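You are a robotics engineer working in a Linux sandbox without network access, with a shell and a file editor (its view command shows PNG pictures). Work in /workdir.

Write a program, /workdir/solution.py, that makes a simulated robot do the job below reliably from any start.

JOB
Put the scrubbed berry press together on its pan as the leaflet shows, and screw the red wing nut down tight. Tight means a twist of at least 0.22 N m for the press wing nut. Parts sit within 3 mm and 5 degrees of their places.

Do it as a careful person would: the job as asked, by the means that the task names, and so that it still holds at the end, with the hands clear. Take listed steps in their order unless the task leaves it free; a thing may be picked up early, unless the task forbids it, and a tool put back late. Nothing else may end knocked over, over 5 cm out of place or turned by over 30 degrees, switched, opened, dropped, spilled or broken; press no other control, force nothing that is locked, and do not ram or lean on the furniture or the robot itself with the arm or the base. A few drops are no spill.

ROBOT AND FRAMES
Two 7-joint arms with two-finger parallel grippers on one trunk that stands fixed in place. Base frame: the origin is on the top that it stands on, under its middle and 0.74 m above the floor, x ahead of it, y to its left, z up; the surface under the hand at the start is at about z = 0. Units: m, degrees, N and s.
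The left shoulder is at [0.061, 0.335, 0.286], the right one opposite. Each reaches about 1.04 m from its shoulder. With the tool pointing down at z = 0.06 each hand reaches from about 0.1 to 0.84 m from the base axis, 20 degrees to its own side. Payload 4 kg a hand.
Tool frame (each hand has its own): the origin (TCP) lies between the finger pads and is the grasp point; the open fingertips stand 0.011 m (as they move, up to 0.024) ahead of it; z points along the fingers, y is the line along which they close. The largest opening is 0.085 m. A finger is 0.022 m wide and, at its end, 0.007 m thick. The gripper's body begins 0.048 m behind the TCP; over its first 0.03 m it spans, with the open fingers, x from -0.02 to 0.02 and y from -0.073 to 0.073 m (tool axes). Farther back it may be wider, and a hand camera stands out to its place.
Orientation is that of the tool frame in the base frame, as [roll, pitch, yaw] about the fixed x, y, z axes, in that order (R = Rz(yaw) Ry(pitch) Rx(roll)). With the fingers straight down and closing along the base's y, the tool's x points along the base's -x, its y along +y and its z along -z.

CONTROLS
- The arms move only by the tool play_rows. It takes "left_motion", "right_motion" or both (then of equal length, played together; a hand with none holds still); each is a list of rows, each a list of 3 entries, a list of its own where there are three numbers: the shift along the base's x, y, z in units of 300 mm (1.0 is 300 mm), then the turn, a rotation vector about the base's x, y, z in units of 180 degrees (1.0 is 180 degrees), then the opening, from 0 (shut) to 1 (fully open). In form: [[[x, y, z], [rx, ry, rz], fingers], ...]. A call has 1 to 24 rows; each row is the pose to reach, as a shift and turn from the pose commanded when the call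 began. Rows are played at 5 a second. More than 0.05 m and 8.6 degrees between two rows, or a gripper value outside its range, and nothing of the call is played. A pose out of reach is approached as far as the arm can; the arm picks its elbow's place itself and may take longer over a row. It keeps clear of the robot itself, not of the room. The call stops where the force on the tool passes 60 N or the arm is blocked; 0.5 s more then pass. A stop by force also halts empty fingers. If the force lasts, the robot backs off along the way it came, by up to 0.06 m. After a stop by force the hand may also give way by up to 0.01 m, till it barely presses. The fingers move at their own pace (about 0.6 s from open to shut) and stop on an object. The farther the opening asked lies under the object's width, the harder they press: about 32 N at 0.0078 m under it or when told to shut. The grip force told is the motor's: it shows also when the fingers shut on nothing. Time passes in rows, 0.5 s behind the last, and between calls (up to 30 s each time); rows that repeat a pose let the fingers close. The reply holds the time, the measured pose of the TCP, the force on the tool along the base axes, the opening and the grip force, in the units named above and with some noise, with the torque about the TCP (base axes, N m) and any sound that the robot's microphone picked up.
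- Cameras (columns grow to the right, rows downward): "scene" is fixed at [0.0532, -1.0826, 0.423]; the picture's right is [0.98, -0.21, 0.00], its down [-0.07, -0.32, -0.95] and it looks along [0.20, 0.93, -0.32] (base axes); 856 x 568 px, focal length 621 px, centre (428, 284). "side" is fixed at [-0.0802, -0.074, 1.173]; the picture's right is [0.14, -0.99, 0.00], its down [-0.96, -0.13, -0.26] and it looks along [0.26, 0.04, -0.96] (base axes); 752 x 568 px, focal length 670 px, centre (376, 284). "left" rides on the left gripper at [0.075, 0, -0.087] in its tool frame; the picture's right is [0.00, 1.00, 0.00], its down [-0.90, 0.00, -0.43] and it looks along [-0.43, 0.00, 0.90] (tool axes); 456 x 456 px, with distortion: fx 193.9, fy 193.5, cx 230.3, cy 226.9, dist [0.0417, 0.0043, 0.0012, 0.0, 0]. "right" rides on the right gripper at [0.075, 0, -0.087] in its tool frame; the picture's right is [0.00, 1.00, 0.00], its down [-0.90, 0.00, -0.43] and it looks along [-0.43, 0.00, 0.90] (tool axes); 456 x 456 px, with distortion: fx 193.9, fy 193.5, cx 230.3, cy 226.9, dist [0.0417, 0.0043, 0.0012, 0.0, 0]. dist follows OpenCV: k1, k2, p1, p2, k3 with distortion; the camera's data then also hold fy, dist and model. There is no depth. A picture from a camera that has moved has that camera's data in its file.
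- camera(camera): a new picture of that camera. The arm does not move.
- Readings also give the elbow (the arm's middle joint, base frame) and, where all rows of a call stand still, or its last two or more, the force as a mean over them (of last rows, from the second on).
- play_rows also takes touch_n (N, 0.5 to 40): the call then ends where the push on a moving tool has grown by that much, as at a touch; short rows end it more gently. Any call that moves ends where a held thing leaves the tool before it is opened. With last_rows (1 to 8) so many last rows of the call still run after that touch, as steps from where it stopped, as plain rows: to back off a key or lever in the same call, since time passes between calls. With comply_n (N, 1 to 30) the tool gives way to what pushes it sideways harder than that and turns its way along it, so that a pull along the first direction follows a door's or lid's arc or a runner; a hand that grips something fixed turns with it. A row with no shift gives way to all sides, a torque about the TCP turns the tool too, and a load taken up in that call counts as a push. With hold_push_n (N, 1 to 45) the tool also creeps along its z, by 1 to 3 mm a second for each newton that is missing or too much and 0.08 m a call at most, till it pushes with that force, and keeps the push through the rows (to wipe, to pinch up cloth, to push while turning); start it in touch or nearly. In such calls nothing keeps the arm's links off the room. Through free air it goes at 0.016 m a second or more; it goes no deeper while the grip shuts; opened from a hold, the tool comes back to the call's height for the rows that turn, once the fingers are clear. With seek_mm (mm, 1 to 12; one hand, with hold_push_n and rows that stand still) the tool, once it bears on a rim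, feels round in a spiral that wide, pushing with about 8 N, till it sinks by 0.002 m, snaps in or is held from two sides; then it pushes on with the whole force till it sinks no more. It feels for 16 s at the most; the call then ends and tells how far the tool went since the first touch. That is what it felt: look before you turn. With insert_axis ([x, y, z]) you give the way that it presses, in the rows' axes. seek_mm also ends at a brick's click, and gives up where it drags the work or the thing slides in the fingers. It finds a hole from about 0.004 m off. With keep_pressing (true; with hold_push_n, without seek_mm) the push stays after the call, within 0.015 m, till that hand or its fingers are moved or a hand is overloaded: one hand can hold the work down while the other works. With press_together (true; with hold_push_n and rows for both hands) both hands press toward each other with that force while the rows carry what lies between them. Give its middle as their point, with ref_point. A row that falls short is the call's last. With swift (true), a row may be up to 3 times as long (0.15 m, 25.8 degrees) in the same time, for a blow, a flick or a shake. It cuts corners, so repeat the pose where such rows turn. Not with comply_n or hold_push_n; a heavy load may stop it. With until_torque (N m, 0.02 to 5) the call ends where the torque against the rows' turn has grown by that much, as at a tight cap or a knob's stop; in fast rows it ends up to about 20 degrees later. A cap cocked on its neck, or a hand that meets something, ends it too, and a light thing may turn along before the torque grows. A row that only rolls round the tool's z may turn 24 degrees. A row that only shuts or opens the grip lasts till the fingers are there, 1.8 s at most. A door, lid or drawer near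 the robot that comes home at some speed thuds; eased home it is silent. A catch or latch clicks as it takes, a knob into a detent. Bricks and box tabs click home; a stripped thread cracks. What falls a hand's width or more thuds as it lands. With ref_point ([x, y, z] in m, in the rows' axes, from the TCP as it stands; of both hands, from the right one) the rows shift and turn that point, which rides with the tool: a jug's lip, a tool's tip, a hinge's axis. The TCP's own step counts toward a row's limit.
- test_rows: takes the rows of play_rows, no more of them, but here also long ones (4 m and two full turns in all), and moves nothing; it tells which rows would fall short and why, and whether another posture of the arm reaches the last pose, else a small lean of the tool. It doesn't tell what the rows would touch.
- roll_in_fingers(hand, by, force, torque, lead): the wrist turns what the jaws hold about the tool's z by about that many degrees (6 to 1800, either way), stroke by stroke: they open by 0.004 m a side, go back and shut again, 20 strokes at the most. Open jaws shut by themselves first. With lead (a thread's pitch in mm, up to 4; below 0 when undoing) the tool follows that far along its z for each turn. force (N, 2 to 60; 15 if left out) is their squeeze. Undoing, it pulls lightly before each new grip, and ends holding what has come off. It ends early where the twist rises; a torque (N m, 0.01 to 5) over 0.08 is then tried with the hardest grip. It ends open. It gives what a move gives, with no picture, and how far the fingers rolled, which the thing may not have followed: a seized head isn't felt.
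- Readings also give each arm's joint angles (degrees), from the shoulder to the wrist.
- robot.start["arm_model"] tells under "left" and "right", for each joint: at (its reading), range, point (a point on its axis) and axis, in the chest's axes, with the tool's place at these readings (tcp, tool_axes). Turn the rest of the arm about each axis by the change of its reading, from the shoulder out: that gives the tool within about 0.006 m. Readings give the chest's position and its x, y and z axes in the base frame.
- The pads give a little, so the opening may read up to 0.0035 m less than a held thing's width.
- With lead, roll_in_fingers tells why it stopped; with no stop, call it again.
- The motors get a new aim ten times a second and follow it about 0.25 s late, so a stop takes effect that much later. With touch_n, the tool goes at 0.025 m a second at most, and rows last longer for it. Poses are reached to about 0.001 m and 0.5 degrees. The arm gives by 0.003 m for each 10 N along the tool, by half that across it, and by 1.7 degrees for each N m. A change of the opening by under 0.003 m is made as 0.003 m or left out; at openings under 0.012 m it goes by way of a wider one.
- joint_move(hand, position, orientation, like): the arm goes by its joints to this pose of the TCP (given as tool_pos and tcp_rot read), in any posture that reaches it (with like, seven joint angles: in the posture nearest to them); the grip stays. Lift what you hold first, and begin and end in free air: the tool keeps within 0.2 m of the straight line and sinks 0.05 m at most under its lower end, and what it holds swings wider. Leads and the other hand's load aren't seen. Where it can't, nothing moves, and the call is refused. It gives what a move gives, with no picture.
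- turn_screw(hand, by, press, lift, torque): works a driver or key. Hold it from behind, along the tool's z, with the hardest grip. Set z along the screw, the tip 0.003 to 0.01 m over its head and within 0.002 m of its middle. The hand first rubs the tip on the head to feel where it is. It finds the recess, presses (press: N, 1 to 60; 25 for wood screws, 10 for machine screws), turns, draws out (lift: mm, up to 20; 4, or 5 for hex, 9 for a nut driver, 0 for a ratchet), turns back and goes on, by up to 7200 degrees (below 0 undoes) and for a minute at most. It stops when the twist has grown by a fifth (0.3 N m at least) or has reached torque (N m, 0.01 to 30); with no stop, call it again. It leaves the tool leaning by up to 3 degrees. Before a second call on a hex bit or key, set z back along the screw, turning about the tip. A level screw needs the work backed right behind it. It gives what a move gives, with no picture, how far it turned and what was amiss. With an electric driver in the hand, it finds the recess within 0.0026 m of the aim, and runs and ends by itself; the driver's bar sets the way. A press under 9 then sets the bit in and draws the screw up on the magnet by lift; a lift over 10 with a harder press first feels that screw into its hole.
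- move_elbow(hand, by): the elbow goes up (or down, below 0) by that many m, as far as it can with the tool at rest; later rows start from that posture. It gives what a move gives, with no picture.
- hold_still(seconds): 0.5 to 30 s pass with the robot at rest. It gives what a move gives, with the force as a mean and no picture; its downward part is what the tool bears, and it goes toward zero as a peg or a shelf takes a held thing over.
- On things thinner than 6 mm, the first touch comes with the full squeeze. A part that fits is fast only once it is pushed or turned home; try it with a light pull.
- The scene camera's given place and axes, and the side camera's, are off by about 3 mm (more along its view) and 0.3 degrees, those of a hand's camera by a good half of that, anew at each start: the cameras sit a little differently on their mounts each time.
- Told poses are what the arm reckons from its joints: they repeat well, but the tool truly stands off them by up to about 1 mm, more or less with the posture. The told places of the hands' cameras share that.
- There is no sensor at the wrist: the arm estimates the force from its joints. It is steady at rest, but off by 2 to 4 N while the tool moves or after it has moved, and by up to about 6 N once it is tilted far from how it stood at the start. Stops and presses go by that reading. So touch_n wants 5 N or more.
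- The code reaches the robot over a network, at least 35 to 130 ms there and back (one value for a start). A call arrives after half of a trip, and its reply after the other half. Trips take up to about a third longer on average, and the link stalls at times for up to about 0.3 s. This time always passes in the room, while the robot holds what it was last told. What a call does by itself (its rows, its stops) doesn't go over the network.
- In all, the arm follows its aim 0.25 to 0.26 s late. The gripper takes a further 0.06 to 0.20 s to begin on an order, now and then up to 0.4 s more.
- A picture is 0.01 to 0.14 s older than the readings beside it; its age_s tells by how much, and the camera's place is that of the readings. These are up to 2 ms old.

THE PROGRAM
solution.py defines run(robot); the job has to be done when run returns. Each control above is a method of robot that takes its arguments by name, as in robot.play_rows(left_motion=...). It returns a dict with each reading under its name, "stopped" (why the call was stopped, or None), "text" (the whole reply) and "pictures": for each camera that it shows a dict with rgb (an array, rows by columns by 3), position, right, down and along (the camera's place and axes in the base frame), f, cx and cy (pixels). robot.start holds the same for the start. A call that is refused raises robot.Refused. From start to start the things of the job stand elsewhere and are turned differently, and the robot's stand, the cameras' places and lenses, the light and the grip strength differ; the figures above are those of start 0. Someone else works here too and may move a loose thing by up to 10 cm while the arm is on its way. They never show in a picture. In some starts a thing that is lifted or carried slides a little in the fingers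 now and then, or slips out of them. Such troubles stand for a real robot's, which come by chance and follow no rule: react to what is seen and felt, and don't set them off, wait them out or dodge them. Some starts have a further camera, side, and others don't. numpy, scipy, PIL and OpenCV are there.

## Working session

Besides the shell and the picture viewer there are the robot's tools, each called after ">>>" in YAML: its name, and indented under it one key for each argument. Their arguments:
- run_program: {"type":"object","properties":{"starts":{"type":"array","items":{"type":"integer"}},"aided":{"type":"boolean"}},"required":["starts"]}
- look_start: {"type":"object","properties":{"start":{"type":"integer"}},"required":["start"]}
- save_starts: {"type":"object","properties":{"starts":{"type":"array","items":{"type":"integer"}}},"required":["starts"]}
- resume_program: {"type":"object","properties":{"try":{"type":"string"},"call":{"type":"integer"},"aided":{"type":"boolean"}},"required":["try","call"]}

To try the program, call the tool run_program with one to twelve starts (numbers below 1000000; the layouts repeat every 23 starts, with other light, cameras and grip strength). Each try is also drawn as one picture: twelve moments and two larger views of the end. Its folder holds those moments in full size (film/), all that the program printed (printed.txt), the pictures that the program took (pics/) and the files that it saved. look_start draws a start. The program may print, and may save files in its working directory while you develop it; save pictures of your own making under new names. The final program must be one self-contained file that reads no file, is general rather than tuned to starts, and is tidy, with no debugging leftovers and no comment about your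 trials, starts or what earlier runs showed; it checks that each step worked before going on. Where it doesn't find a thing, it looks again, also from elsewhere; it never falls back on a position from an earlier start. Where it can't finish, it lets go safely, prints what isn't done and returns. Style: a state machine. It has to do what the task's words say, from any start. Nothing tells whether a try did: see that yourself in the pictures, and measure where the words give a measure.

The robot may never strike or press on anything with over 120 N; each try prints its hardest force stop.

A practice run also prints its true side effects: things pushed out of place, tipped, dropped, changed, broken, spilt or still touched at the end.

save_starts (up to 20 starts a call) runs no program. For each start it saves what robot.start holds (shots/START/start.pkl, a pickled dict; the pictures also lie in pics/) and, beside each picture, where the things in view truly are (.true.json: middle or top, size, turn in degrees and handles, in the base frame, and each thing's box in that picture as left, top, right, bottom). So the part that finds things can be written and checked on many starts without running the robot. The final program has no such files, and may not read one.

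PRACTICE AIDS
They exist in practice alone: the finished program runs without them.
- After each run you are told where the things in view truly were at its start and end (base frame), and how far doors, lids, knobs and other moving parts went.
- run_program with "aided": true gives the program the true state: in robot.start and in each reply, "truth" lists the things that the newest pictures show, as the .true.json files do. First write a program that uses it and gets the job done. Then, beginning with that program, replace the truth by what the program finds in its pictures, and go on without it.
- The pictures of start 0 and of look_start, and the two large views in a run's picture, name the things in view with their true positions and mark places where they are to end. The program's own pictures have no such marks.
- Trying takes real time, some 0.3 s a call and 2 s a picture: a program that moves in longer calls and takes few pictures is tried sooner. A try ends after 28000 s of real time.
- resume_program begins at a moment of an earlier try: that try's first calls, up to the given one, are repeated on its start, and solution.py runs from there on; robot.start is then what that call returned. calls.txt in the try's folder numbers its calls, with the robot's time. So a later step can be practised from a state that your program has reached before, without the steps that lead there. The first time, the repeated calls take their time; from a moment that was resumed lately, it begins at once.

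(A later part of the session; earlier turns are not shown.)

>>> run_program:
  starts: [93,94,95,96,97,98,99,100,101,102,103,104]

```text
start 93: the program ran to its end; ended at 1605 s after 854 calls; force stops 0; side effects: none; picture: runs/038_start93/film.png
truly, at the start (base frame, m): outlet strainer middle [0.199, -0.27, 0.018], turned 151.0 degrees; drain plate middle [0.257, -0.413, 0.01], turned -34.0 degrees; wooden press plate middle [0.227, -0.573, 0.015], turned -120.0 degrees; spacer block middle [0.497, -0.352, 0.011], turned 105.0 degrees; spacer block middle [0.441, -0.19, 0.011], turned -91.0 degrees; spacer block middle [0.332, -0.292, 0.011], turned 60.0 degrees; thrust collar middle [0.581, -0.35, 0.005], turned -69.0 degrees; oak stave middle [0.124, 0.108, 0.054], turned -91.0 degrees; oak stave middle [0.17, 0.107, 0.054], turned -91.0 degrees; oak stave middle [0.216, 0.107, 0.054], turned -91.0 degrees; oak stave middle [0.262, 0.106, 0.054], turned -91.0 degrees; oak stave middle [0.123, 0.042, 0.054], turned -91.0 degrees; oak stave middle [0.169, 0.041, 0.054], turned -91.0 degrees; oak stave middle [0.215, 0.041, 0.054], turned -91.0 degrees; oak stave middle [0.261, 0.04, 0.054], turned -91.0 degrees; basket hoop middle [0.367, 0.343, 0.022], turned -69.0 degrees
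truly, at the end (base frame, m): outlet strainer middle [0.224, -0.125, 0.061], turned -74.0 degrees; drain plate middle [0.314, -0.125, 0.065], turned -31.0 degrees; wooden press plate middle [0.313, -0.124, 0.074], turned 176.0 degrees; spacer block middle [0.314, -0.125, 0.1], turned 165.0 degrees; spacer block middle [0.315, -0.124, 0.144], turned -76.0 degrees; spacer block middle [0.314, -0.125, 0.122], turned 90.0 degrees; thrust collar middle [0.314, -0.125, 0.16], turned 6.0 degrees; oak stave middle [0.355, -0.165, 0.103], turned -135.0 degrees; oak stave middle [0.355, -0.086, 0.103], turned 135.0 degrees; oak stave middle [0.371, -0.125, 0.103], turned -90.0 degrees; oak stave middle [0.315, -0.069, 0.103], turned -180.0 degrees; oak stave middle [0.276, -0.085, 0.103], turned -135.0 degrees; oak stave middle [0.275, -0.165, 0.103], turned 135.0 degrees; oak stave middle [0.315, -0.181, 0.103], turned 180.0 degrees; oak stave middle [0.259, -0.125, 0.103], turned -90.0 degrees; basket hoop middle [0.314, -0.125, 0.155], turned 90.0 degrees
Setback in approach: the press plate is not where it was
The press is put together. Its wing nut is down and took 0.41 N m.

start 94: the program ran to its end; ended at 1380 s after 702 calls; force stops 0; side effects: none; picture: runs/038_start94/film.png
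truly, at the start (base frame, m): outlet strainer middle [0.128, 0.281, 0.018], turned 106.0 degrees; drain plate middle [0.203, -0.095, 0.01], turned -122.0 degrees; wooden press plate middle [0.3, -0.234, 0.015], turned -75.0 degrees; spacer block middle [0.142, 0.027, 0.011], turned -55.0 degrees; spacer block middle [0.321, -0.111, 0.011], turned -97.0 degrees; spacer block middle [0.337, 0.007, 0.011], turned -22.0 degrees; thrust collar middle [0.13, -0.217, 0.005], turned 25.0 degrees; oak stave middle [0.312, 0.389, 0.054], turned -89.0 degrees; oak stave middle [0.358, 0.389, 0.054], turned -89.0 degrees; oak stave middle [0.403, 0.39, 0.054], turned -89.0 degrees; oak stave middle [0.449, 0.391, 0.054], turned -89.0 degrees; oak stave middle [0.312, 0.323, 0.054], turned -89.0 degrees; oak stave middle [0.358, 0.323, 0.054], turned -89.0 degrees; oak stave middle [0.404, 0.324, 0.054], turned -89.0 degrees; oak stave middle [0.45, 0.325, 0.054], turned -89.0 degrees; basket hoop middle [0.345, 0.598, 0.022], turned 132.0 degrees
truly, at the end (base frame, m): outlet strainer middle [0.225, 0.176, 0.061], turned -44.0 degrees; drain plate middle [0.315, 0.175, 0.065], turned -167.0 degrees; wooden press plate middle [0.315, 0.175, 0.074], turned -60.0 degrees; spacer block middle [0.315, 0.175, 0.122], turned -85.0 degrees; spacer block middle [0.315, 0.174, 0.144], turned -112.0 degrees; spacer block middle [0.315, 0.175, 0.1], turned -37.0 degrees; thrust collar middle [0.315, 0.175, 0.16], turned 39.0 degrees; oak stave middle [0.275, 0.214, 0.103], turned -135.0 degrees; oak stave middle [0.316, 0.231, 0.103], turned 180.0 degrees; oak stave middle [0.371, 0.174, 0.103], turned -90.0 degrees; oak stave middle [0.355, 0.135, 0.103], turned -135.0 degrees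; oak stave middle [0.316, 0.119, 0.103], turned 180.0 degrees; oak stave middle [0.259, 0.174, 0.103], turned -90.0 degrees; oak stave middle [0.276, 0.136, 0.103], turned -45.0 degrees; oak stave middle [0.355, 0.214, 0.103], turned 135.0 degrees; basket hoop middle [0.316, 0.175, 0.155], turned 90.0 degrees
Setback in approach: the wing nut is not where it was
The press is put together. Its wing nut is down and took 0.68 N m.

start 95: the program ran to its end; ended at 1345 s after 697 calls; force stops 0; side effects: none; picture: runs/038_start95/film.png
truly, at the start (base frame, m): outlet strainer middle [0.439, -0.308, 0.018], turned 55.0 degrees; drain plate middle [0.152, -0.012, 0.01], turned 16.0 degrees; wooden press plate middle [0.274, -0.279, 0.015], turned 176.0 degrees; spacer block middle [0.447, -0.162, 0.011], turned -21.0 degrees; spacer block middle [0.104, -0.127, 0.011], turned 95.0 degrees; spacer block middle [0.345, -0.518, 0.011], turned -53.0 degrees; thrust collar middle [0.194, -0.165, 0.005], turned 70.0 degrees; oak stave middle [0.327, 0.184, 0.054], turned -76.0 degrees; oak stave middle [0.372, 0.195, 0.054], turned -76.0 degrees; oak stave middle [0.417, 0.205, 0.054], turned -76.0 degrees; oak stave middle [0.461, 0.216, 0.054], turned -76.0 degrees; oak stave middle [0.343, 0.12, 0.054], turned -76.0 degrees; oak stave middle [0.387, 0.13, 0.054], turned -76.0 degrees; oak stave middle [0.432, 0.141, 0.054], turned -76.0 degrees; oak stave middle [0.477, 0.152, 0.054], turned -76.0 degrees; basket hoop middle [0.31, 0.385, 0.022], turned -127.0 degrees
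truly, at the end (base frame, m): outlet strainer middle [0.224, -0.075, 0.061], turned -50.0 degrees; drain plate middle [0.314, -0.075, 0.065], turned -11.0 degrees; wooden press plate middle [0.315, -0.076, 0.074], turned -168.0 degrees; spacer block middle [0.315, -0.075, 0.1], turned 9.0 degrees; spacer block middle [0.315, -0.075, 0.144], turned -11.0 degrees; spacer block middle [0.315, -0.075, 0.122], turned 21.0 degrees; thrust collar middle [0.315, -0.074, 0.16], turned 86.0 degrees; oak stave middle [0.371, -0.075, 0.103], turned -90.0 degrees; oak stave middle [0.315, -0.132, 0.103], turned 0.0 degrees; oak stave middle [0.276, -0.115, 0.103], turned -45.0 degrees; oak stave middle [0.275, -0.035, 0.103], turned 45.0 degrees; oak stave middle [0.259, -0.076, 0.103], turned -90.0 degrees; oak stave middle [0.355, -0.114, 0.103], turned -135.0 degrees; oak stave middle [0.355, -0.035, 0.103], turned -45.0 degrees; oak stave middle [0.315, -0.019, 0.103], turned 0.0 degrees; basket hoop middle [0.315, -0.075, 0.155], turned 90.0 degrees
The press is put together. Its wing nut is down and took 0.99 N m.

start 96: the program ran to its end; ended at 1275 s after 649 calls; force stops 0; side effects: none; picture: runs/038_start96/film.png
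truly, at the start (base frame, m): outlet strainer middle [0.279, -0.146, 0.018], turned 86.0 degrees; drain plate middle [0.117, -0.125, 0.01], turned 106.0 degrees; wooden press plate middle [0.377, -0.184, 0.015], turned -141.0 degrees; spacer block middle [0.473, 0.007, 0.011], turned 174.0 degrees; spacer block middle [0.095, 0.064, 0.011], turned 90.0 degrees; spacer block middle [0.652, -0.042, 0.011], turned -65.0 degrees; thrust collar middle [0.276, -0.002, 0.005], turned 159.0 degrees; oak stave middle [0.351, 0.402, 0.054], turned -122.0 degrees; oak stave middle [0.39, 0.377, 0.054], turned -122.0 degrees; oak stave middle [0.429, 0.353, 0.054], turned -122.0 degrees; oak stave middle [0.468, 0.328, 0.054], turned -122.0 degrees; oak stave middle [0.316, 0.346, 0.054], turned -122.0 degrees; oak stave middle [0.355, 0.322, 0.054], turned -122.0 degrees; oak stave middle [0.394, 0.297, 0.054], turned -122.0 degrees; oak stave middle [0.433, 0.273, 0.054], turned -122.0 degrees; basket hoop middle [0.202, 0.58, 0.022], turned -35.0 degrees
truly, at the end (base frame, m): outlet strainer middle [0.225, 0.176, 0.061], turned -169.0 degrees; drain plate middle [0.315, 0.174, 0.065], turned 61.0 degrees; wooden press plate middle [0.316, 0.174, 0.074], turned -132.0 degrees; spacer block middle [0.315, 0.175, 0.1], turned -171.0 degrees; spacer block middle [0.315, 0.175, 0.144], turned 60.0 degrees; spacer block middle [0.315, 0.175, 0.122], turned -5.0 degrees; thrust collar middle [0.314, 0.175, 0.16], turned 173.0 degrees; oak stave middle [0.276, 0.215, 0.103], turned -135.0 degrees; oak stave middle [0.316, 0.231, 0.103], turned 180.0 degrees; oak stave middle [0.355, 0.215, 0.103], turned 135.0 degrees; oak stave middle [0.371, 0.175, 0.103], turned -90.0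 degrees; oak stave middle [0.315, 0.119, 0.103], turned 180.0 degrees; oak stave middle [0.276, 0.136, 0.103], turned -45.0 degrees; oak stave middle [0.354, 0.135, 0.103], turned -135.0 degrees; oak stave middle [0.259, 0.175, 0.103], turned -90.0 degrees; basket hoop middle [0.316, 0.175, 0.155], turned 90.0 degrees
The press is put together. Its wing nut is down and took 1.27 N m.

start 97: the program ran to its end; ended at 1184 s after 629 calls; force stops 0; side effects: none; picture: runs/038_start97/film.png
truly, at the start (base frame, m): outlet strainer middle [0.477, 0.059, 0.018], turned 63.0 degrees; drain plate middle [0.06, -0.195, 0.01], turned 84.0 degrees; wooden press plate middle [0.369, -0.35, 0.015], turned 43.0 degrees; spacer block middle [0.333, -0.186, 0.011], turned -112.0 degrees; spacer block middle [0.189, 0.001, 0.011], turned -167.0 degrees; spacer block middle [0.229, -0.1, 0.011], turned -179.0 degrees; thrust collar middle [0.418, -0.112, 0.005], turned 163.0 degrees; oak stave middle [0.334, 0.313, 0.054], turned -92.0 degrees; oak stave middle [0.38, 0.312, 0.054], turned -92.0 degrees; oak stave middle [0.426, 0.31, 0.054], turned -92.0 degrees; oak stave middle [0.472, 0.309, 0.054], turned -92.0 degrees; oak stave middle [0.332, 0.247, 0.054], turned -92.0 degrees; oak stave middle [0.378, 0.246, 0.054], turned -92.0 degrees; oak stave middle [0.424, 0.244, 0.054], turned -92.0 degrees; oak stave middle [0.47, 0.243, 0.054], turned -92.0 degrees; basket hoop middle [0.207, 0.549, 0.022], turned 119.0 degrees
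truly, at the end (base frame, m): outlet strainer middle [0.224, 0.075, 0.061], turned -72.0 degrees; drain plate middle [0.315, 0.075, 0.065], turned -7.0 degrees; wooden press plate middle [0.315, 0.075, 0.074], turned 88.0 degrees; spacer block middle [0.314, 0.075, 0.1], turned -97.0 degrees; spacer block middle [0.314, 0.075, 0.144], turned -152.0 degrees; spacer block middle [0.314, 0.075, 0.122], turned 166.0 degrees; thrust collar middle [0.314, 0.075, 0.16], turned 162.0 degrees; oak stave middle [0.275, 0.114, 0.103], turned -135.0 degrees; oak stave middle [0.354, 0.114, 0.103], turned -45.0 degrees; oak stave middle [0.354, 0.035, 0.103], turned -135.0 degrees; oak stave middle [0.315, 0.018, 0.103], turned -180.0 degrees; oak stave middle [0.315, 0.131, 0.103], turned 180.0 degrees; oak stave middle [0.371, 0.075, 0.103], turned -90.0 degrees; oak stave middle [0.275, 0.035, 0.103], turned 135.0 degrees; oak stave middle [0.259, 0.075, 0.103], turned -90.0 degrees; basket hoop middle [0.314, 0.074, 0.155], turned 90.0 degrees
The press is put together. Its wing nut is down and took 0.77 N m.

start 98: the program ran to its end; ended at 1286 s after 656 calls; force stops 0; side effects: none; picture: runs/038_start98/film.png
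truly, at the start (base frame, m): outlet strainer middle [0.043, -0.17, 0.018], turned 40.0 degrees; drain plate middle [0.276, -0.125, 0.01], turned -162.0 degrees; wooden press plate middle [0.224, -0.327, 0.015], turned 99.0 degrees; spacer block middle [0.07, 0.077, 0.011], turned -79.0 degrees; spacer block middle [0.333, -0.341, 0.011], turned 44.0 degrees; spacer block middle [0.441, -0.108, 0.011], turned -7.0 degrees; thrust collar middle [0.411, -0.269, 0.005], turned 8.0 degrees; oak stave middle [0.17, 0.283, 0.054], turned -84.0 degrees; oak stave middle [0.216, 0.288, 0.054], turned -84.0 degrees; oak stave middle [0.262, 0.293, 0.054], turned -84.0 degrees; oak stave middle [0.308, 0.298, 0.054], turned -84.0 degrees; oak stave middle [0.178, 0.217, 0.054], turned -84.0 degrees; oak stave middle [0.223, 0.222, 0.054], turned -84.0 degrees; oak stave middle [0.269, 0.227, 0.054], turned -84.0 degrees; oak stave middle [0.315, 0.232, 0.054], turned -84.0 degrees; basket hoop middle [0.334, 0.444, 0.022], turned 57.0 degrees
truly, at the end (base frame, m): outlet strainer middle [0.225, 0.074, 0.061], turned -141.0 degrees; drain plate middle [0.315, 0.075, 0.065], turned -117.0 degrees; wooden press plate middle [0.315, 0.075, 0.074], turned 99.0 degrees; spacer block middle [0.314, 0.075, 0.144], turned -125.0 degrees; spacer block middle [0.315, 0.074, 0.1], turned 29.0 degrees; spacer block middle [0.315, 0.075, 0.122], turned 8.0 degrees; thrust collar middle [0.315, 0.076, 0.16], turned 67.0 degrees; oak stave middle [0.275, 0.114, 0.103], turned -135.0 degrees; oak stave middle [0.315, 0.131, 0.103], turned -180.0 degrees; oak stave middle [0.355, 0.114, 0.103], turned -45.0 degrees; oak stave middle [0.371, 0.075, 0.103], turned -90.0 degrees; oak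 stave middle [0.354, 0.035, 0.103], turned -135.0 degrees; oak stave middle [0.259, 0.075, 0.103], turned -90.0 degrees; oak stave middle [0.275, 0.036, 0.103], turned -45.0 degrees; oak stave middle [0.315, 0.019, 0.103], turned -180.0 degrees; basket hoop middle [0.316, 0.075, 0.155], turned -90.0 degrees
The press is put together. Its wing nut is down and took 0.84 N m.

start 99: the program ran to its end; ended at 1363 s after 720 calls; force stops 0; side effects: none; picture: runs/038_start99/film.png
truly, at the start (base frame, m): outlet strainer middle [0.279, -0.235, 0.018], turned 163.0 degrees; drain plate middle [0.139, -0.195, 0.01], turned -56.0 degrees; wooden press plate middle [0.141, -0.473, 0.015], turned 91.0 degrees; spacer block middle [0.154, 0.072, 0.011], turned -96.0 degrees; spacer block middle [0.443, -0.183, 0.011], turned -56.0 degrees; spacer block middle [0.464, -0.361, 0.011], turned -25.0 degrees; thrust collar middle [0.252, -0.313, 0.005], turned -139.0 degrees; oak stave middle [0.295, 0.123, 0.054], turned -83.0 degrees; oak stave middle [0.341, 0.129, 0.054], turned -83.0 degrees; oak stave middle [0.387, 0.134, 0.054], turned -83.0 degrees; oak stave middle [0.432, 0.14, 0.054], turned -83.0 degrees; oak stave middle [0.303, 0.058, 0.054], turned -83.0 degrees; oak stave middle [0.349, 0.063, 0.054], turned -83.0 degrees; oak stave middle [0.395, 0.069, 0.054], turned -83.0 degrees; oak stave middle [0.44, 0.074, 0.054], turned -83.0 degrees; basket hoop middle [0.327, 0.388, 0.022], turned 71.0 degrees
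truly, at the end (base frame, m): outlet strainer middle [0.224, -0.075, 0.061], turned -63.0 degrees; drain plate middle [0.315, -0.075, 0.065], turned -36.0 degrees; wooden press plate middle [0.316, -0.075, 0.074], turned 75.0 degrees; spacer block middle [0.316, -0.075, 0.144], turned -127.0 degrees; spacer block middle [0.315, -0.075, 0.1], turned -25.0 degrees; spacer block middle [0.315, -0.076, 0.122], turned 35.0 degrees; thrust collar middle [0.315, -0.075, 0.16], turned -77.0 degrees; oak stave middle [0.275, -0.115, 0.103], turned -45.0 degrees; oak stave middle [0.315, -0.131, 0.103], turned 180.0 degrees; oak stave middle [0.371, -0.075, 0.103], turned -90.0 degrees; oak stave middle [0.315, -0.019, 0.103], turned 0.0 degrees; oak stave middle [0.275, -0.036, 0.103], turned -135.0 degrees; oak stave middle [0.259, -0.075, 0.103], turned -90.0 degrees; oak stave middle [0.355, -0.114, 0.103], turned -135.0 degrees; oak stave middle [0.355, -0.035, 0.103], turned -45.0 degrees; basket hoop middle [0.316, -0.075, 0.155], turned -90.0 degrees
Setback in approach: the spacer is not where it was
Setback in grasp: stopped in row 5 (left hand): the held thing left the tool; the commanded pose is now the measured one
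The press is put together. Its wing nut is down and took 0.65 N m.

start 100: the program ran to its end; ended at 1460 s after 723 calls; force stops 0; side effects: none; picture: runs/038_start100/film.png
truly, at the start (base frame, m): outlet strainer middle [0.201, -0.152, 0.018], turned 162.0 degrees; drain plate middle [0.162, -0.048, 0.01], turned 39.0 degrees; wooden press plate middle [0.352, -0.438, 0.015], turned 174.0 degrees; spacer block middle [0.47, -0.109, 0.011], turned 51.0 degrees; spacer block middle [0.521, -0.234, 0.011], turned 150.0 degrees; spacer block middle [0.428, 0.069, 0.011], turned 55.0 degrees; thrust collar middle [0.409, -0.286, 0.005], turned 8.0 degrees; oak stave middle [0.135, 0.254, 0.054], turned -89.0 degrees; oak stave middle [0.181, 0.255, 0.054], turned -89.0 degrees; oak stave middle [0.227, 0.256, 0.054], turned -89.0 degrees; oak stave middle [0.273, 0.257, 0.054], turned -89.0 degrees; oak stave middle [0.136, 0.188, 0.054], turned -89.0 degrees; oak stave middle [0.182, 0.189, 0.054], turned -89.0 degrees; oak stave middle [0.228, 0.19, 0.054], turned -89.0 degrees; oak stave middle [0.274, 0.191, 0.054], turned -89.0 degrees; basket hoop middle [0.434, 0.348, 0.022], turned -116.0 degrees
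truly, at the end (base frame, m): outlet strainer middle [0.225, -0.025, 0.061], turned -63.0 degrees; drain plate middle [0.315, -0.025, 0.065], turned 45.0 degrees; wooden press plate middle [0.316, -0.025, 0.074], turned 130.0 degrees; spacer block middle [0.315, -0.026, 0.122], turned 50.0 degrees; spacer block middle [0.315, -0.025, 0.1], turned 180.0 degrees; spacer block middle [0.315, -0.025, 0.144], turned 40.0 degrees; thrust collar middle [0.314, -0.025, 0.16], turned 51.0 degrees; oak stave middle [0.276, 0.015, 0.103], turned 45.0 degrees; oak stave middle [0.315, 0.031, 0.103], turned 180.0 degrees; oak stave middle [0.371, -0.025, 0.103], turned -91.0 degrees; oak stave middle [0.315, -0.081, 0.103], turned 180.0 degrees; oak stave middle [0.354, 0.014, 0.103], turned -45.0 degrees; oak stave middle [0.355, -0.065, 0.103], turned -136.0 degrees; oak stave middle [0.276, -0.064, 0.103], turned 135.0 degrees; oak stave middle [0.259, -0.025, 0.103], turned -90.0 degrees; basket hoop middle [0.316, -0.025, 0.155], turned 90.0 degrees
Setback in approach: the spacer is not where it was
Setback in approach: the stave is not where it was
Setback in check: the stave is not seen in its place
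The press is put together. Its wing nut is down and took 0.65 N m.

start 101: the program ran to its end; ended at 1252 s after 644 calls; force stops 0; side effects: none; picture: runs/038_start101/film.png
truly, at the start (base frame, m): outlet strainer middle [0.295, -0.41, 0.018], turned 120.0 degrees; drain plate middle [0.278, -0.276, 0.01], turned -35.0 degrees; wooden press plate middle [0.589, -0.309, 0.015], turned 123.0 degrees; spacer block middle [0.471, -0.489, 0.011], turned -54.0 degrees; spacer block middle [0.139, -0.196, 0.011], turned -97.0 degrees; spacer block middle [0.304, -0.603, 0.011], turned 104.0 degrees; thrust collar middle [0.433, -0.209, 0.005], turned 96.0 degrees; oak stave middle [0.166, 0.128, 0.054], turned -73.0 degrees; oak stave middle [0.21, 0.141, 0.054], turned -73.0 degrees; oak stave middle [0.254, 0.155, 0.054], turned -73.0 degrees; oak stave middle [0.298, 0.168, 0.054], turned -73.0 degrees; oak stave middle [0.185, 0.065, 0.054], turned -73.0 degrees; oak stave middle [0.229, 0.078, 0.054], turned -73.0 degrees; oak stave middle [0.273, 0.091, 0.054], turned -73.0 degrees; oak stave middle [0.317, 0.105, 0.054], turned -73.0 degrees; basket hoop middle [0.363, 0.316, 0.022], turned 29.0 degrees
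truly, at the end (base frame, m): outlet strainer middle [0.224, -0.075, 0.061], turned -60.0 degrees; drain plate middle [0.314, -0.075, 0.065], turned -36.0 degrees; wooden press plate middle [0.314, -0.075, 0.074], turned -163.0 degrees; spacer block middle [0.315, -0.076, 0.1], turned 20.0 degrees; spacer block middle [0.314, -0.075, 0.144], turned 158.0 degrees; spacer block middle [0.314, -0.075, 0.122], turned -151.0 degrees; thrust collar middle [0.315, -0.075, 0.16], turned 126.0 degrees; oak stave middle [0.355, -0.114, 0.103], turned -135.0 degrees; oak stave middle [0.371, -0.075, 0.103], turned -90.0 degrees; oak stave middle [0.315, -0.132, 0.103], turned -180.0 degrees; oak stave middle [0.275, -0.035, 0.103], turned -135.0 degrees; oak stave middle [0.259, -0.075, 0.103], turned -90.0 degrees; oak stave middle [0.275, -0.115, 0.103], turned -45.0 degrees; oak stave middle [0.354, -0.035, 0.103], turned -45.0 degrees; oak stave middle [0.315, -0.019, 0.103], turned 0.0 degrees; basket hoop middle [0.315, -0.075, 0.155], turned -90.0 degrees
Setback in check: the stave is not seen in its place
The press is put together. Its wing nut is down and took 1.15 N m.

start 102: the program ran to its end; ended at 1419 s after 735 calls; force stops 0; side effects: none; picture: runs/038_start102/film.png
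truly, at the start (base frame, m): outlet strainer middle [0.147, 0.054, 0.018], turned 105.0 degrees; drain plate middle [0.172, -0.156, 0.01], turned 8.0 degrees; wooden press plate middle [0.241, -0.555, 0.015], turned 115.0 degrees; spacer block middle [0.547, -0.33, 0.011], turned 154.0 degrees; spacer block middle [0.297, -0.365, 0.011], turned -140.0 degrees; spacer block middle [0.188, -0.379, 0.011], turned -70.0 degrees; thrust collar middle [0.43, -0.474, 0.005], turned 125.0 degrees; oak stave middle [0.174, 0.215, 0.054], turned -91.0 degrees; oak stave middle [0.22, 0.214, 0.054], turned -91.0 degrees; oak stave middle [0.266, 0.213, 0.054], turned -91.0 degrees; oak stave middle [0.312, 0.212, 0.054], turned -91.0 degrees; oak stave middle [0.173, 0.149, 0.054], turned -91.0 degrees; oak stave middle [0.219, 0.148, 0.054], turned -91.0 degrees; oak stave middle [0.265, 0.147, 0.054], turned -91.0 degrees; oak stave middle [0.311, 0.146, 0.054], turned -91.0 degrees; basket hoop middle [0.403, 0.333, 0.022], turned 87.0 degrees
truly, at the end (base frame, m): outlet strainer middle [0.225, -0.075, 0.061], turned -75.0 degrees; drain plate middle [0.315, -0.075, 0.065], turned 8.0 degrees; wooden press plate middle [0.315, -0.075, 0.074], turned -155.0 degrees; spacer block middle [0.315, -0.075, 0.1], turned -145.0 degrees; spacer block middle [0.315, -0.075, 0.122], turned -109.0 degrees; spacer block middle [0.315, -0.075, 0.144], turned -55.0 degrees; thrust collar middle [0.315, -0.074, 0.16], turned -175.0 degrees; oak stave middle [0.275, -0.036, 0.103], turned -135.0 degrees; oak stave middle [0.371, -0.075, 0.103], turned -90.0 degrees; oak stave middle [0.354, -0.035, 0.103], turned -45.0 degrees; oak stave middle [0.315, -0.019, 0.103], turned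 -180.0 degrees; oak stave middle [0.355, -0.114, 0.103], turned -134.0 degrees; oak stave middle [0.315, -0.131, 0.103], turned -180.0 degrees; oak stave middle [0.275, -0.115, 0.103], turned -45.0 degrees; oak stave middle [0.259, -0.075, 0.103], turned -90.0 degrees; basket hoop middle [0.314, -0.076, 0.155], turned 90.0 degrees
The press is put together. Its wing nut is down and took 1.33 N m.

start 103: the program ran to its end; ended at 1333 s after 664 calls; force stops 0; side effects: none; picture: runs/038_start103/film.png
truly, at the start (base frame, m): outlet strainer middle [0.448, -0.142, 0.018], turned -162.0 degrees; drain plate middle [0.18, -0.311, 0.01], turned 178.0 degrees; wooden press plate middle [0.409, -0.539, 0.015], turned -115.0 degrees; spacer block middle [0.105, -0.068, 0.011], turned -144.0 degrees; spacer block middle [0.215, -0.505, 0.011], turned 44.0 degrees; spacer block middle [0.316, -0.398, 0.011], turned -44.0 degrees; thrust collar middle [0.321, -0.249, 0.005], turned 5.0 degrees; oak stave middle [0.139, 0.095, 0.054], turned -75.0 degrees; oak stave middle [0.183, 0.107, 0.054], turned -75.0 degrees; oak stave middle [0.228, 0.119, 0.054], turned -75.0 degrees; oak stave middle [0.272, 0.131, 0.054], turned -75.0 degrees; oak stave middle [0.156, 0.031, 0.054], turned -75.0 degrees; oak stave middle [0.201, 0.044, 0.054], turned -75.0 degrees; oak stave middle [0.245, 0.056, 0.054], turned -75.0 degrees; oak stave middle [0.29, 0.068, 0.054], turned -75.0 degrees; basket hoop middle [0.358, 0.266, 0.022], turned 96.0 degrees
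truly, at the end (base frame, m): outlet strainer middle [0.175, -0.126, 0.061], turned -41.0 degrees; drain plate middle [0.264, -0.125, 0.065], turned -173.0 degrees; wooden press plate middle [0.265, -0.125, 0.074], turned -11.0 degrees; spacer block middle [0.264, -0.125, 0.144], turned -114.0 degrees; spacer block middle [0.265, -0.125, 0.122], turned 56.0 degrees; spacer block middle [0.265, -0.125, 0.1], turned 16.0 degrees; thrust collar middle [0.264, -0.125, 0.16], turned 31.0 degrees; oak stave middle [0.225, -0.086, 0.103], turned 45.0 degrees; oak stave middle [0.304, -0.085, 0.103], turned 135.0 degrees; oak stave middle [0.265, -0.069, 0.103], turned 180.0 degrees; oak stave middle [0.225, -0.165, 0.103], turned 135.0 degrees; oak stave middle [0.321, -0.125, 0.103], turned 90.0 degrees; oak stave middle [0.265, -0.181, 0.103], turned -180.0 degrees; oak stave middle [0.305, -0.165, 0.103], turned 45.0 degrees; oak stave middle [0.209, -0.125, 0.103], turned -90.0 degrees; basket hoop middle [0.265, -0.126, 0.155], turned 90.0 degrees
Setback in approach: the spacer is not where it was
The press is put together. Its wing nut is down and took 1.17 N m.

start 104: the program ran to its end; ended at 1371 s after 712 calls; force stops 0; side effects: none; picture: runs/038_start104/film.png
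truly, at the start (base frame, m): outlet strainer middle [0.17, -0.156, 0.018], turned -106.0 degrees; drain plate middle [0.341, -0.305, 0.01], turned 123.0 degrees; wooden press plate middle [0.245, -0.466, 0.015], turned 77.0 degrees; spacer block middle [0.441, -0.115, 0.011], turned 179.0 degrees; spacer block middle [0.1, -0.043, 0.011], turned 57.0 degrees; spacer block middle [0.219, -0.307, 0.011], turned -22.0 degrees; thrust collar middle [0.521, -0.474, 0.005], turned 132.0 degrees; oak stave middle [0.263, 0.222, 0.054], turned -117.0 degrees; oak stave middle [0.304, 0.201, 0.054], turned -117.0 degrees; oak stave middle [0.345, 0.18, 0.054], turned -117.0 degrees; oak stave middle [0.386, 0.16, 0.054], turned -117.0 degrees; oak stave middle [0.233, 0.163, 0.054], turned -117.0 degrees; oak stave middle [0.274, 0.142, 0.054], turned -117.0 degrees; oak stave middle [0.315, 0.121, 0.054], turned -117.0 degrees; oak stave middle [0.356, 0.101, 0.054], turned -117.0 degrees; basket hoop middle [0.271, 0.424, 0.022], turned 56.0 degrees
truly, at the end (base frame, m): outlet strainer middle [0.225, -0.025, 0.061], turned -116.0 degrees; drain plate middle [0.315, -0.025, 0.065], turned -162.0 degrees; wooden press plate middle [0.314, -0.025, 0.074], turned 62.0 degrees; spacer block middle [0.314, -0.025, 0.122], turned -166.0 degrees; spacer block middle [0.315, -0.024, 0.144], turned 12.0 degrees; spacer block middle [0.314, -0.025, 0.1], turned -21.0 degrees; thrust collar middle [0.315, -0.024, 0.16], turned -152.0 degrees; oak stave middle [0.315, 0.031, 0.103], turned -180.0 degrees; oak stave middle [0.354, 0.014, 0.103], turned -45.0 degrees; oak stave middle [0.371, -0.025, 0.103], turned -90.0 degrees; oak stave middle [0.355, -0.065, 0.103],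 turned -135.0 degrees; oak stave middle [0.314, -0.081, 0.103], turned 180.0 degrees; oak stave middle [0.276, -0.064, 0.103], turned 135.0 degrees; oak stave middle [0.259, -0.025, 0.103], turned -90.0 degrees; oak stave middle [0.276, 0.015, 0.103], turned -135.0 degrees; basket hoop middle [0.316, -0.026, 0.155], turned -90.0 degrees
Setback in approach: the strainer is not where it was
The press is put together. Its wing nut is down and took 0.93 N m.
```

```bash
cd /workdir && md5sum solution.py dev/final_038.py && wc -l solution.py && ls runs | tail -15 && ls runs/038_start93 runs/038_start93/film && for s in 93 94 95 96 97 98 99 100 101 102 103 104; do echo "== $s"; cat runs/038_start$s/printed.txt; done
```

```text
33495f9961981eaee78401e1a213a7a9  solution.py
33495f9961981eaee78401e1a213a7a9  dev/final_038.py
2215 solution.py
037_start20
037_start21
037_start5
038_start100
038_start101
038_start102
038_start103
038_start104
038_start93
038_start94
038_start95
038_start96
038_start97
038_start98
038_start99
runs/038_start93:
calls.txt
film
film.png
pics
printed.txt
solution.py

runs/038_start93/film:
00_0s.png
01_37s.png
02_121s.png
03_180s.png
04_253s.png
05_402s.png
06_550s.png
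07_839s.png
08_986s.png
09_1153s.png
10_1421s.png
11_1605s.png
== 93
Setback in approach: the press plate is not where it was
The press is put together. Its wing nut is down and took 0.41 N m.
== 94
Setback in approach: the wing nut is not where it was
The press is put together. Its wing nut is down and took 0.68 N m.
== 95
The press is put together. Its wing nut is down and took 0.99 N m.
== 96
The press is put together. Its wing nut is down and took 1.27 N m.
== 97
The press is put together. Its wing nut is down and took 0.77 N m.
== 98
The press is put together. Its wing nut is down and took 0.84 N m.
== 99
Setback in approach: the spacer is not where it was
Setback in grasp: stopped in row 5 (left hand): the held thing left the tool; the commanded pose is now the measured one
The press is put together. Its wing nut is down and took 0.65 N m.
== 100
Setback in approach: the spacer is not where it was
Setback in approach: the stave is not where it was
Setback in check: the stave is not seen in its place
The press is put together. Its wing nut is down and took 0.65 N m.
== 101
Setback in check: the stave is not seen in its place
The press is put together. Its wing nut is down and took 1.15 N m.
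== 102
The press is put together. Its wing nut is down and took 1.33 N m.
== 103
Setback in approach: the spacer is not where it was
The press is put together. Its wing nut is down and took 1.17 N m.
== 104
Setback in approach: the strainer is not where it was
The press is put together. Its wing nut is down and took 0.93 N m.
```

View /workdir/runs/038_start93/film.png

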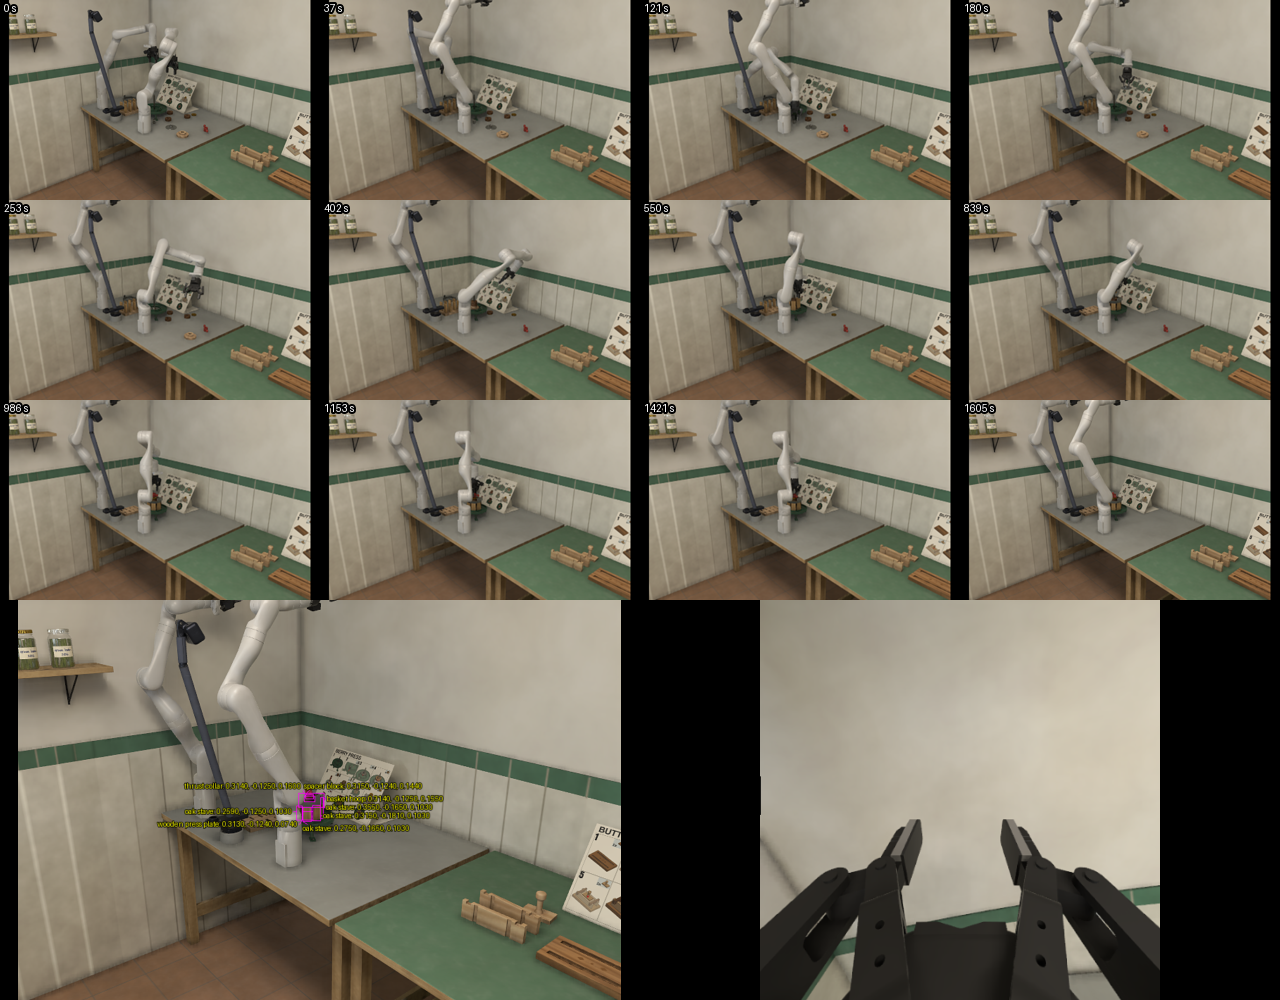

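```bash
cd /workdir && for s in 93 94 95 96 97 98 99 100 101 102 103 104; do echo "== $s: $(ls runs/038_start$s/pics | grep png | tail -6 | tr '\n' ' ')"; done; tail -25 runs/038_start93/calls.txt | cut -c1-220; grep -n "def \|^class " solution.py | sed -n 1,200p | tail -70
```

```text
== 93: 870_right.png 878_right.png 885_right.png 893_right.png 900_right.png 909_right.png 
== 94: 711_right.png 720_right.png 728_right.png 739_right.png 746_right.png 754_right.png 
== 95: 702_right.png 712_right.png 721_right.png 731_right.png 738_right.png 747_right.png 
== 96: 649_right.png 658_right.png 668_right.png 678_right.png 687_right.png 698_right.png 
== 97: 632_right.png 641_right.png 651_right.png 660_right.png 668_right.png 678_right.png 
== 98: 660_right.png 670_right.png 679_right.png 689_right.png 697_right.png 706_right.png 
== 99: 722_right.png 731_right.png 740_right.png 752_right.png 761_right.png 770_right.png 
== 100: 730_left.png 739_left.png 748_left.png 758_left.png 766_left.png 775_left.png 
== 101: 644_right.png 654_right.png 663_right.png 673_right.png 682_right.png 692_right.png 
== 102: 741_right.png 752_right.png 761_right.png 771_right.png 779_right.png 787_right.png 
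== 103: 669_right.png 678_right.png 687_right.png 696_right.png 705_right.png 716_right.png 
== 104: 721_right.png 730_right.png 740_right.png 750_right.png 757_right.png 766_right.png 
830 1555.5 s play_rows
831 1560.6 s play_rows
832 1562.0 s play_rows
833 1563.1 s play_rows
834 1563.2 s camera
835 1566.0 s play_rows
836 1568.3 s play_rows
837 1569.9 s play_rows
838 1570.8 s play_rows
839 1572.2 s play_rows
840 1573.5 s play_rows
841 1573.5 s camera
842 1575.2 s play_rows
843 1577.6 s play_rows
844 1578.9 s play_rows
845 1587.1 s play_rows
846 1593.1 s play_rows
847 1594.4 s play_rows
848 1595.5 s play_rows
849 1595.6 s camera
850 1597.6 s play_rows
851 1599.0 s play_rows
852 1599.7 s play_rows
853 1602.5 s joint_move
854 1605.2 s joint_move
1151:class Readings:
1154:    def __init__(self, robot):
1157:    def call(self, control, **arguments):
1166:class Arm:
1169:    def __init__(self, readings, hand):
1180:    def _reading(self, name):
1184:    def pose(self):
1190:    def height(self):
1194:    def posture(self):
1198:    def wrist_turn(self):
1203:    def opening(self):
1207:    def force(self):
1211:    def torque(self):
1214:    def body(self):
1221:    def _picture(self):
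1224:    def look(self):
1227:    def _rows(self, poses):
1231:    def _calls(self, goals, stride, sweep, pause):
1243:    def move(self, *goals, stride=0.04, sweep=7.0, pause=0, **options):
1254:    def go(self, *goals, **options):
1262:    def feel(self, *goals, stride=0.005):
1269:    def settle(self, goal, point):
1280:    def rise_to(self, height, stride=0.015):
1285:    def sink_to(self, height, stride=0.005):
1295:    def twist(self, axis, degrees, sweep, **options):
1305:    def set_opening(self, opening, pause=2):
1309:    def swing(self, posture):
1339:def tightness(room):
1344:def travel_cost(posture, postures):
1349:class Way:
1361:    def at(self, rise):
1368:    def between(self, start, stop):
1374:class World:
1383:    def __init__(self, arms, pan):
1391:    def bench(self):
1395:    def occluders(self, *but):
1398:    def gaps(self, spheres, arm, ignore=()):
1410:    def hand_room(self, arm, tools, carried, ignore=()):
1416:    def link_room(self, arm, postures):
1423:    def posture_risk(self, arm, postures):
1428:    def best_way(self, arm, ways, loads, start):
1455:    def route(self, arm, goal, carried):
1459:        def rooms(postures):
1466:        def toward(a, b):
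1474:        def shortened(path):
1514:class Part(Body):
1519:    def leaning(self):
1522:    def spheres(self, frame):
1529:class Task:
1550:    def rise(self):
1555:    def gripped(self):
1559:class Job:
1562:    def __init__(self, robot):
1570:    def run(self):
1585:    def open_seats(self):
1590:    def travel(self, arm, posture, carried=OPEN_HAND):
1597:    def park(self, arm):
1601:    def retreat(self):
1612:    def look_from(self, arms, eye, azimuths=range(0, 360, 30), tilts=(10, 25)):
1636:    def look_about(self, arms, point, radius, height):
1641:    def look_under_pan(self, arms, point, within):
1649:    def look_over_side(self, arm):
1657:    def way_to_seat(self, arm, seat, grip, hold, start):
1662:    def way_to_part(self, arm, part, grip, courses):
1681:    def picks(self, parts, grips, courses):
1691:    def free_spots(self, part):
1703:    def standing_room(self, part):
1716:    def lying_room(self, part):
1721:        def reaches(arm, grip, seat):
1731:    def best_task(self, picks, seats):
```

```bash
cd /workdir && python3 - <<'E'
from PIL import Image, ImageDraw
import glob,os
W=456
im=Image.new('RGB',(4*W,3*W))
for i,s in enumerate(range(93,105)):
    f=sorted(glob.glob(f'runs/038_start{s}/pics/*.png'))[-1]
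    p=Image.open(f).convert('RGB').resize((W,W))
    ImageDraw.Draw(p).text((5,5),f'{s} {os.path.basename(f)}',fill=(255,255,0))
    im.paste(p,((i%4)*W,(i//4)*W))
im.save('dev/end_038_hand.png')
E
sed -n 2040,2215p solution.py
```

```text
        self.world.things.remove(task.part)
        arm.go(*task.way.between(0, 0.04), stride=0.01)
        arm.go(*task.way.between(0.04, 1))
        return self.carry

    def carry(self):
        """Brings the held part to just over its guide and lines it up."""
        task, arm, seat = self.task, self.task.arm, self.task.seat
        way = self.way_to_seat(arm, seat, task.grip, task.hold, arm.posture)
        if not way:
            raise Setback(f"no way to the seat of the {seat.kind.name}")
        task.way = way
        self.travel(arm, way.top, np.vstack([hand_spheres(task.grip.width), task.part.spheres(task.hold)]))
        turned = heading((inverse(self.world.pan.pose @ seat.pose) @ way.end @ inverse(task.hold))[:2, 0])
        entry = seat.entry - seat.pose[2, 3]
        arm.go(way.at(entry + 0.04), pause=1)
        for rise in (entry + 0.018, entry + 0.008):
            way.end = self.measure() @ turn("z", turned) @ task.hold
            arm.settle(way.at(rise), inverse(task.hold)[:3, 3])
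        return self.insert

    def insert(self):
        """Lowers the part until it rests on its seat. Where it catches on a rim, it is tried a little to the side."""
        task, arm, way = self.task, self.task.arm, self.task.way
        place, entry = way.end @ inverse(task.hold), task.seat.entry - task.seat.pose[2, 3]
        for probe in apply(turn("z", heading(way.end[:2, 1]) + 90), PROBES):
            if probe.any():
                way.end = shift(*probe) @ place @ task.hold
                arm.rise_to(way.end[2, 3] + entry + 0.005)
                arm.settle(way.at(entry + 0.005), inverse(task.hold)[:3, 3])
            arm.sink_to(way.end[2, 3] + entry - 0.006, stride=0.0015)
            if task.rise < entry - 0.004:
                arm.sink_to(way.end[2, 3] - task.slid - 0.004)
            if task.rise > task.seat.short + SEATED_WITHIN:
                self.measure()
                way.end = shift(*probe) @ place @ task.hold
            if task.rise <= task.seat.short + SEATED_WITHIN:
                task.part.pose, task.hold = way.end @ inverse(task.hold), None
                task.foot = task.part.pose[:3, 3]
                self.world.things.append(task.part)
                return self.screw if task.seat is SEATS[-1] else self.release
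        raise Setback(f"the {task.part.kind.name} did not go home")

    def release(self):
        task, arm = self.task, self.task.arm
        arm.set_opening(task.grip.width + RELEASE_PLAY)
        arm.go(Way(arm.aim, skew=True).at(0.04), stride=0.01)
        arm.grip = min(task.grip.width + 0.03, FULL_OPENING)
        arm.go(shift(z=0.03) @ arm.aim, pause=1)
        return self.check

    def check(self):
        """Makes sure from a picture that the part has stayed where it was put."""
        task = self.task
        views = [task.arm.look()]
        seen = self.sight(task.part, views)
        task.arm.go(task.way.at(1))
        if task.seat not in SEATS:
            return self.choose if seen and not task.part.leaning else self.search
        if not seen or not self.is_seated(task.part, task.seat, views):
            raise Setback(f"the {task.part.kind.name} is not seen in its place")
        task.part.seat, self.setbacks = task.seat, 0
        return self.choose

    # ------------------------------------------------------------ the states that screw the nut down

    def screw(self):
        """Turns the nut by its hub for as far as the wrist can roll, or till it runs snug."""
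        task, arm = self.task, self.task.arm
        task.strokes, task.torque = task.strokes + 1, 0.0
        if task.strokes > MOST_STROKES:
            raise Setback("the wing nut does not go down")
        stroke = max(arm.wrist_turn + 140, 0)
        if arm.twist(task.part.pose, -stroke, 4, hold_push_n=4, until_torque=SNUG_TORQUE):
            task.torque = SNUG_TORQUE
        return self.inspect_nut

    def tighten(self):
        """The hub would slip between the pads, so the fingers stay just clear of it and drive the wings."""
        task, arm = self.task, self.task.arm
        task.torque = 0.0
        if arm.twist(task.part.pose, -70, 1, until_torque=TIGHT_TORQUE + 0.05) and abs(arm.torque[2]) > TIGHT_TORQUE:
            task.torque = abs(arm.torque[2])
        return self.inspect_nut

    def inspect_nut(self):
        """Lifts the hand off the nut and looks how that stands. A torque counts only once the nut is down."""
        task, arm, nut = self.task, self.task.arm, self.task.part
        arm.set_opening(task.grip.width + task.grip.play)
        arm.rise_to(task.way.end[2, 3] + 0.042)
        views, others, bottom = [arm.look()], self.world.occluders(nut), task.seat.pose[2, 3]
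        poses = [shift(*nut.pose[:2, 3], bottom + 0.006) @ turn("z", angle) for angle in range(0, NUT.period, 5)]
        found = best_placement(nut.shape, poses, (0, 0.008), 0.002, views, others, turn("x", 90)[:3, :3])
        found = refined(found, views, (0, 0, 0.003, 0, 0, 3), others)
        if support(found, views, others)[0] < NUT.sure:
            arm.twist(nut.pose, -30 * np.sign(arm.wrist_turn), 7)
            raise Setback("the wing nut is not seen on the spindle")
        nut.pose = found.pose
        if nut.pose[2, 3] > bottom + SEATED_WITHIN:
            task.torque = 0.0
        if task.torque < TIGHT_TORQUE:
            return self.regrip
        nut.seat = task.seat
        arm.rise_to(HOVER)
        return self.choose

    def regrip(self):
        """Rolls the wrist back and brings the fingers about the nut's hub again."""
        task, arm, nut = self.task, self.task.arm, self.task.part
        back = 70 - arm.wrist_turn
        back += wrapped(heading(nut.pose[:2, 0]) - heading(arm.pose[:2, 0]) - back, NUT.period)
        arm.twist(nut.pose, back, 7)
        goal = min(nut.pose @ NUT.turns @ NUT.grips[0].pose, key=lambda pose: length(difference(pose, arm.pose)[3:]))
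        if arm.feel(shift(z=0.025) @ goal, goal):
            raise Setback("the hand met something on its way to the wing nut")
        arm.set_opening(task.grip.width + 0.004 if task.torque else 0)
        return self.tighten if task.torque else self.screw

    # ------------------------------------------------------------ the states for trouble, and the last ones

    def holds_part(self):
        return bool(self.task) and self.task.hold is not None and self.task.gripped

    def recover(self):
        """Takes the hand up into free air, and goes on from what it still holds."""
        task, arm = self.task, self.task.arm
        if task.strokes:
            return self.inspect_nut
        task.setbacks += 1
        self.mishaps[task.part, arm, task.grip] += 1
        if self.holds_part():
            self.retreat()
            return self.put_aside if task.setbacks > 1 else self.carry
        if task.hold is not None:
            task.foot = (arm.pose @ inverse(task.hold))[:3, 3]
            task.part.pose, task.hold = task.way.end @ inverse(task.hold), None
        if arm.grip == 0:
            arm.set_opening(task.grip.width + RELEASE_PLAY)
        self.retreat()
        return self.choose if task.part.seat else self.search

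    def put_aside(self):
        """Sends the held part to a free place instead of its seat."""
        task = self.task
        for seats in (self.standing_room(task.part), self.lying_room(task.part)):
            ways = [(self.way_to_seat(task.arm, seat, task.grip, task.hold, task.arm.posture), seat)
                    for seat in seats if not np.allclose(seat.pose, task.seat.pose)]
            ways = [(way.cost, seat) for way, seat in ways if way]
            if ways:
                task.seat = min(ways, key=first)[1]
                break
        return self.carry

    def finish(self):
        """Sets down what the hand may still hold, clears the hand away and tells how things stand."""
        with suppress(Setback):
            if self.holds_part():
                self.retreat()
                self.put_aside()
                self.carry()
        with suppress(Setback):
            if self.holds_part():
                self.task.arm.sink_to(0.02)
            if self.active:
                self.active.set_opening(self.active.opening + RELEASE_PLAY)
                self.active.rise_to(HOVER)
                self.park(self.active)
        left = Counter(seat.kind.name for seat in self.open_seats)
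        if left:
            print("Not done. Not in place: " + ", ".join(f"{count} x {name}" for name, count in left.items()) + ".")
        else:
            print(f"The press is put together. Its wing nut is down and took {self.task.torque:.2f} N m.")


def run(robot):
    Job(robot).run()
```

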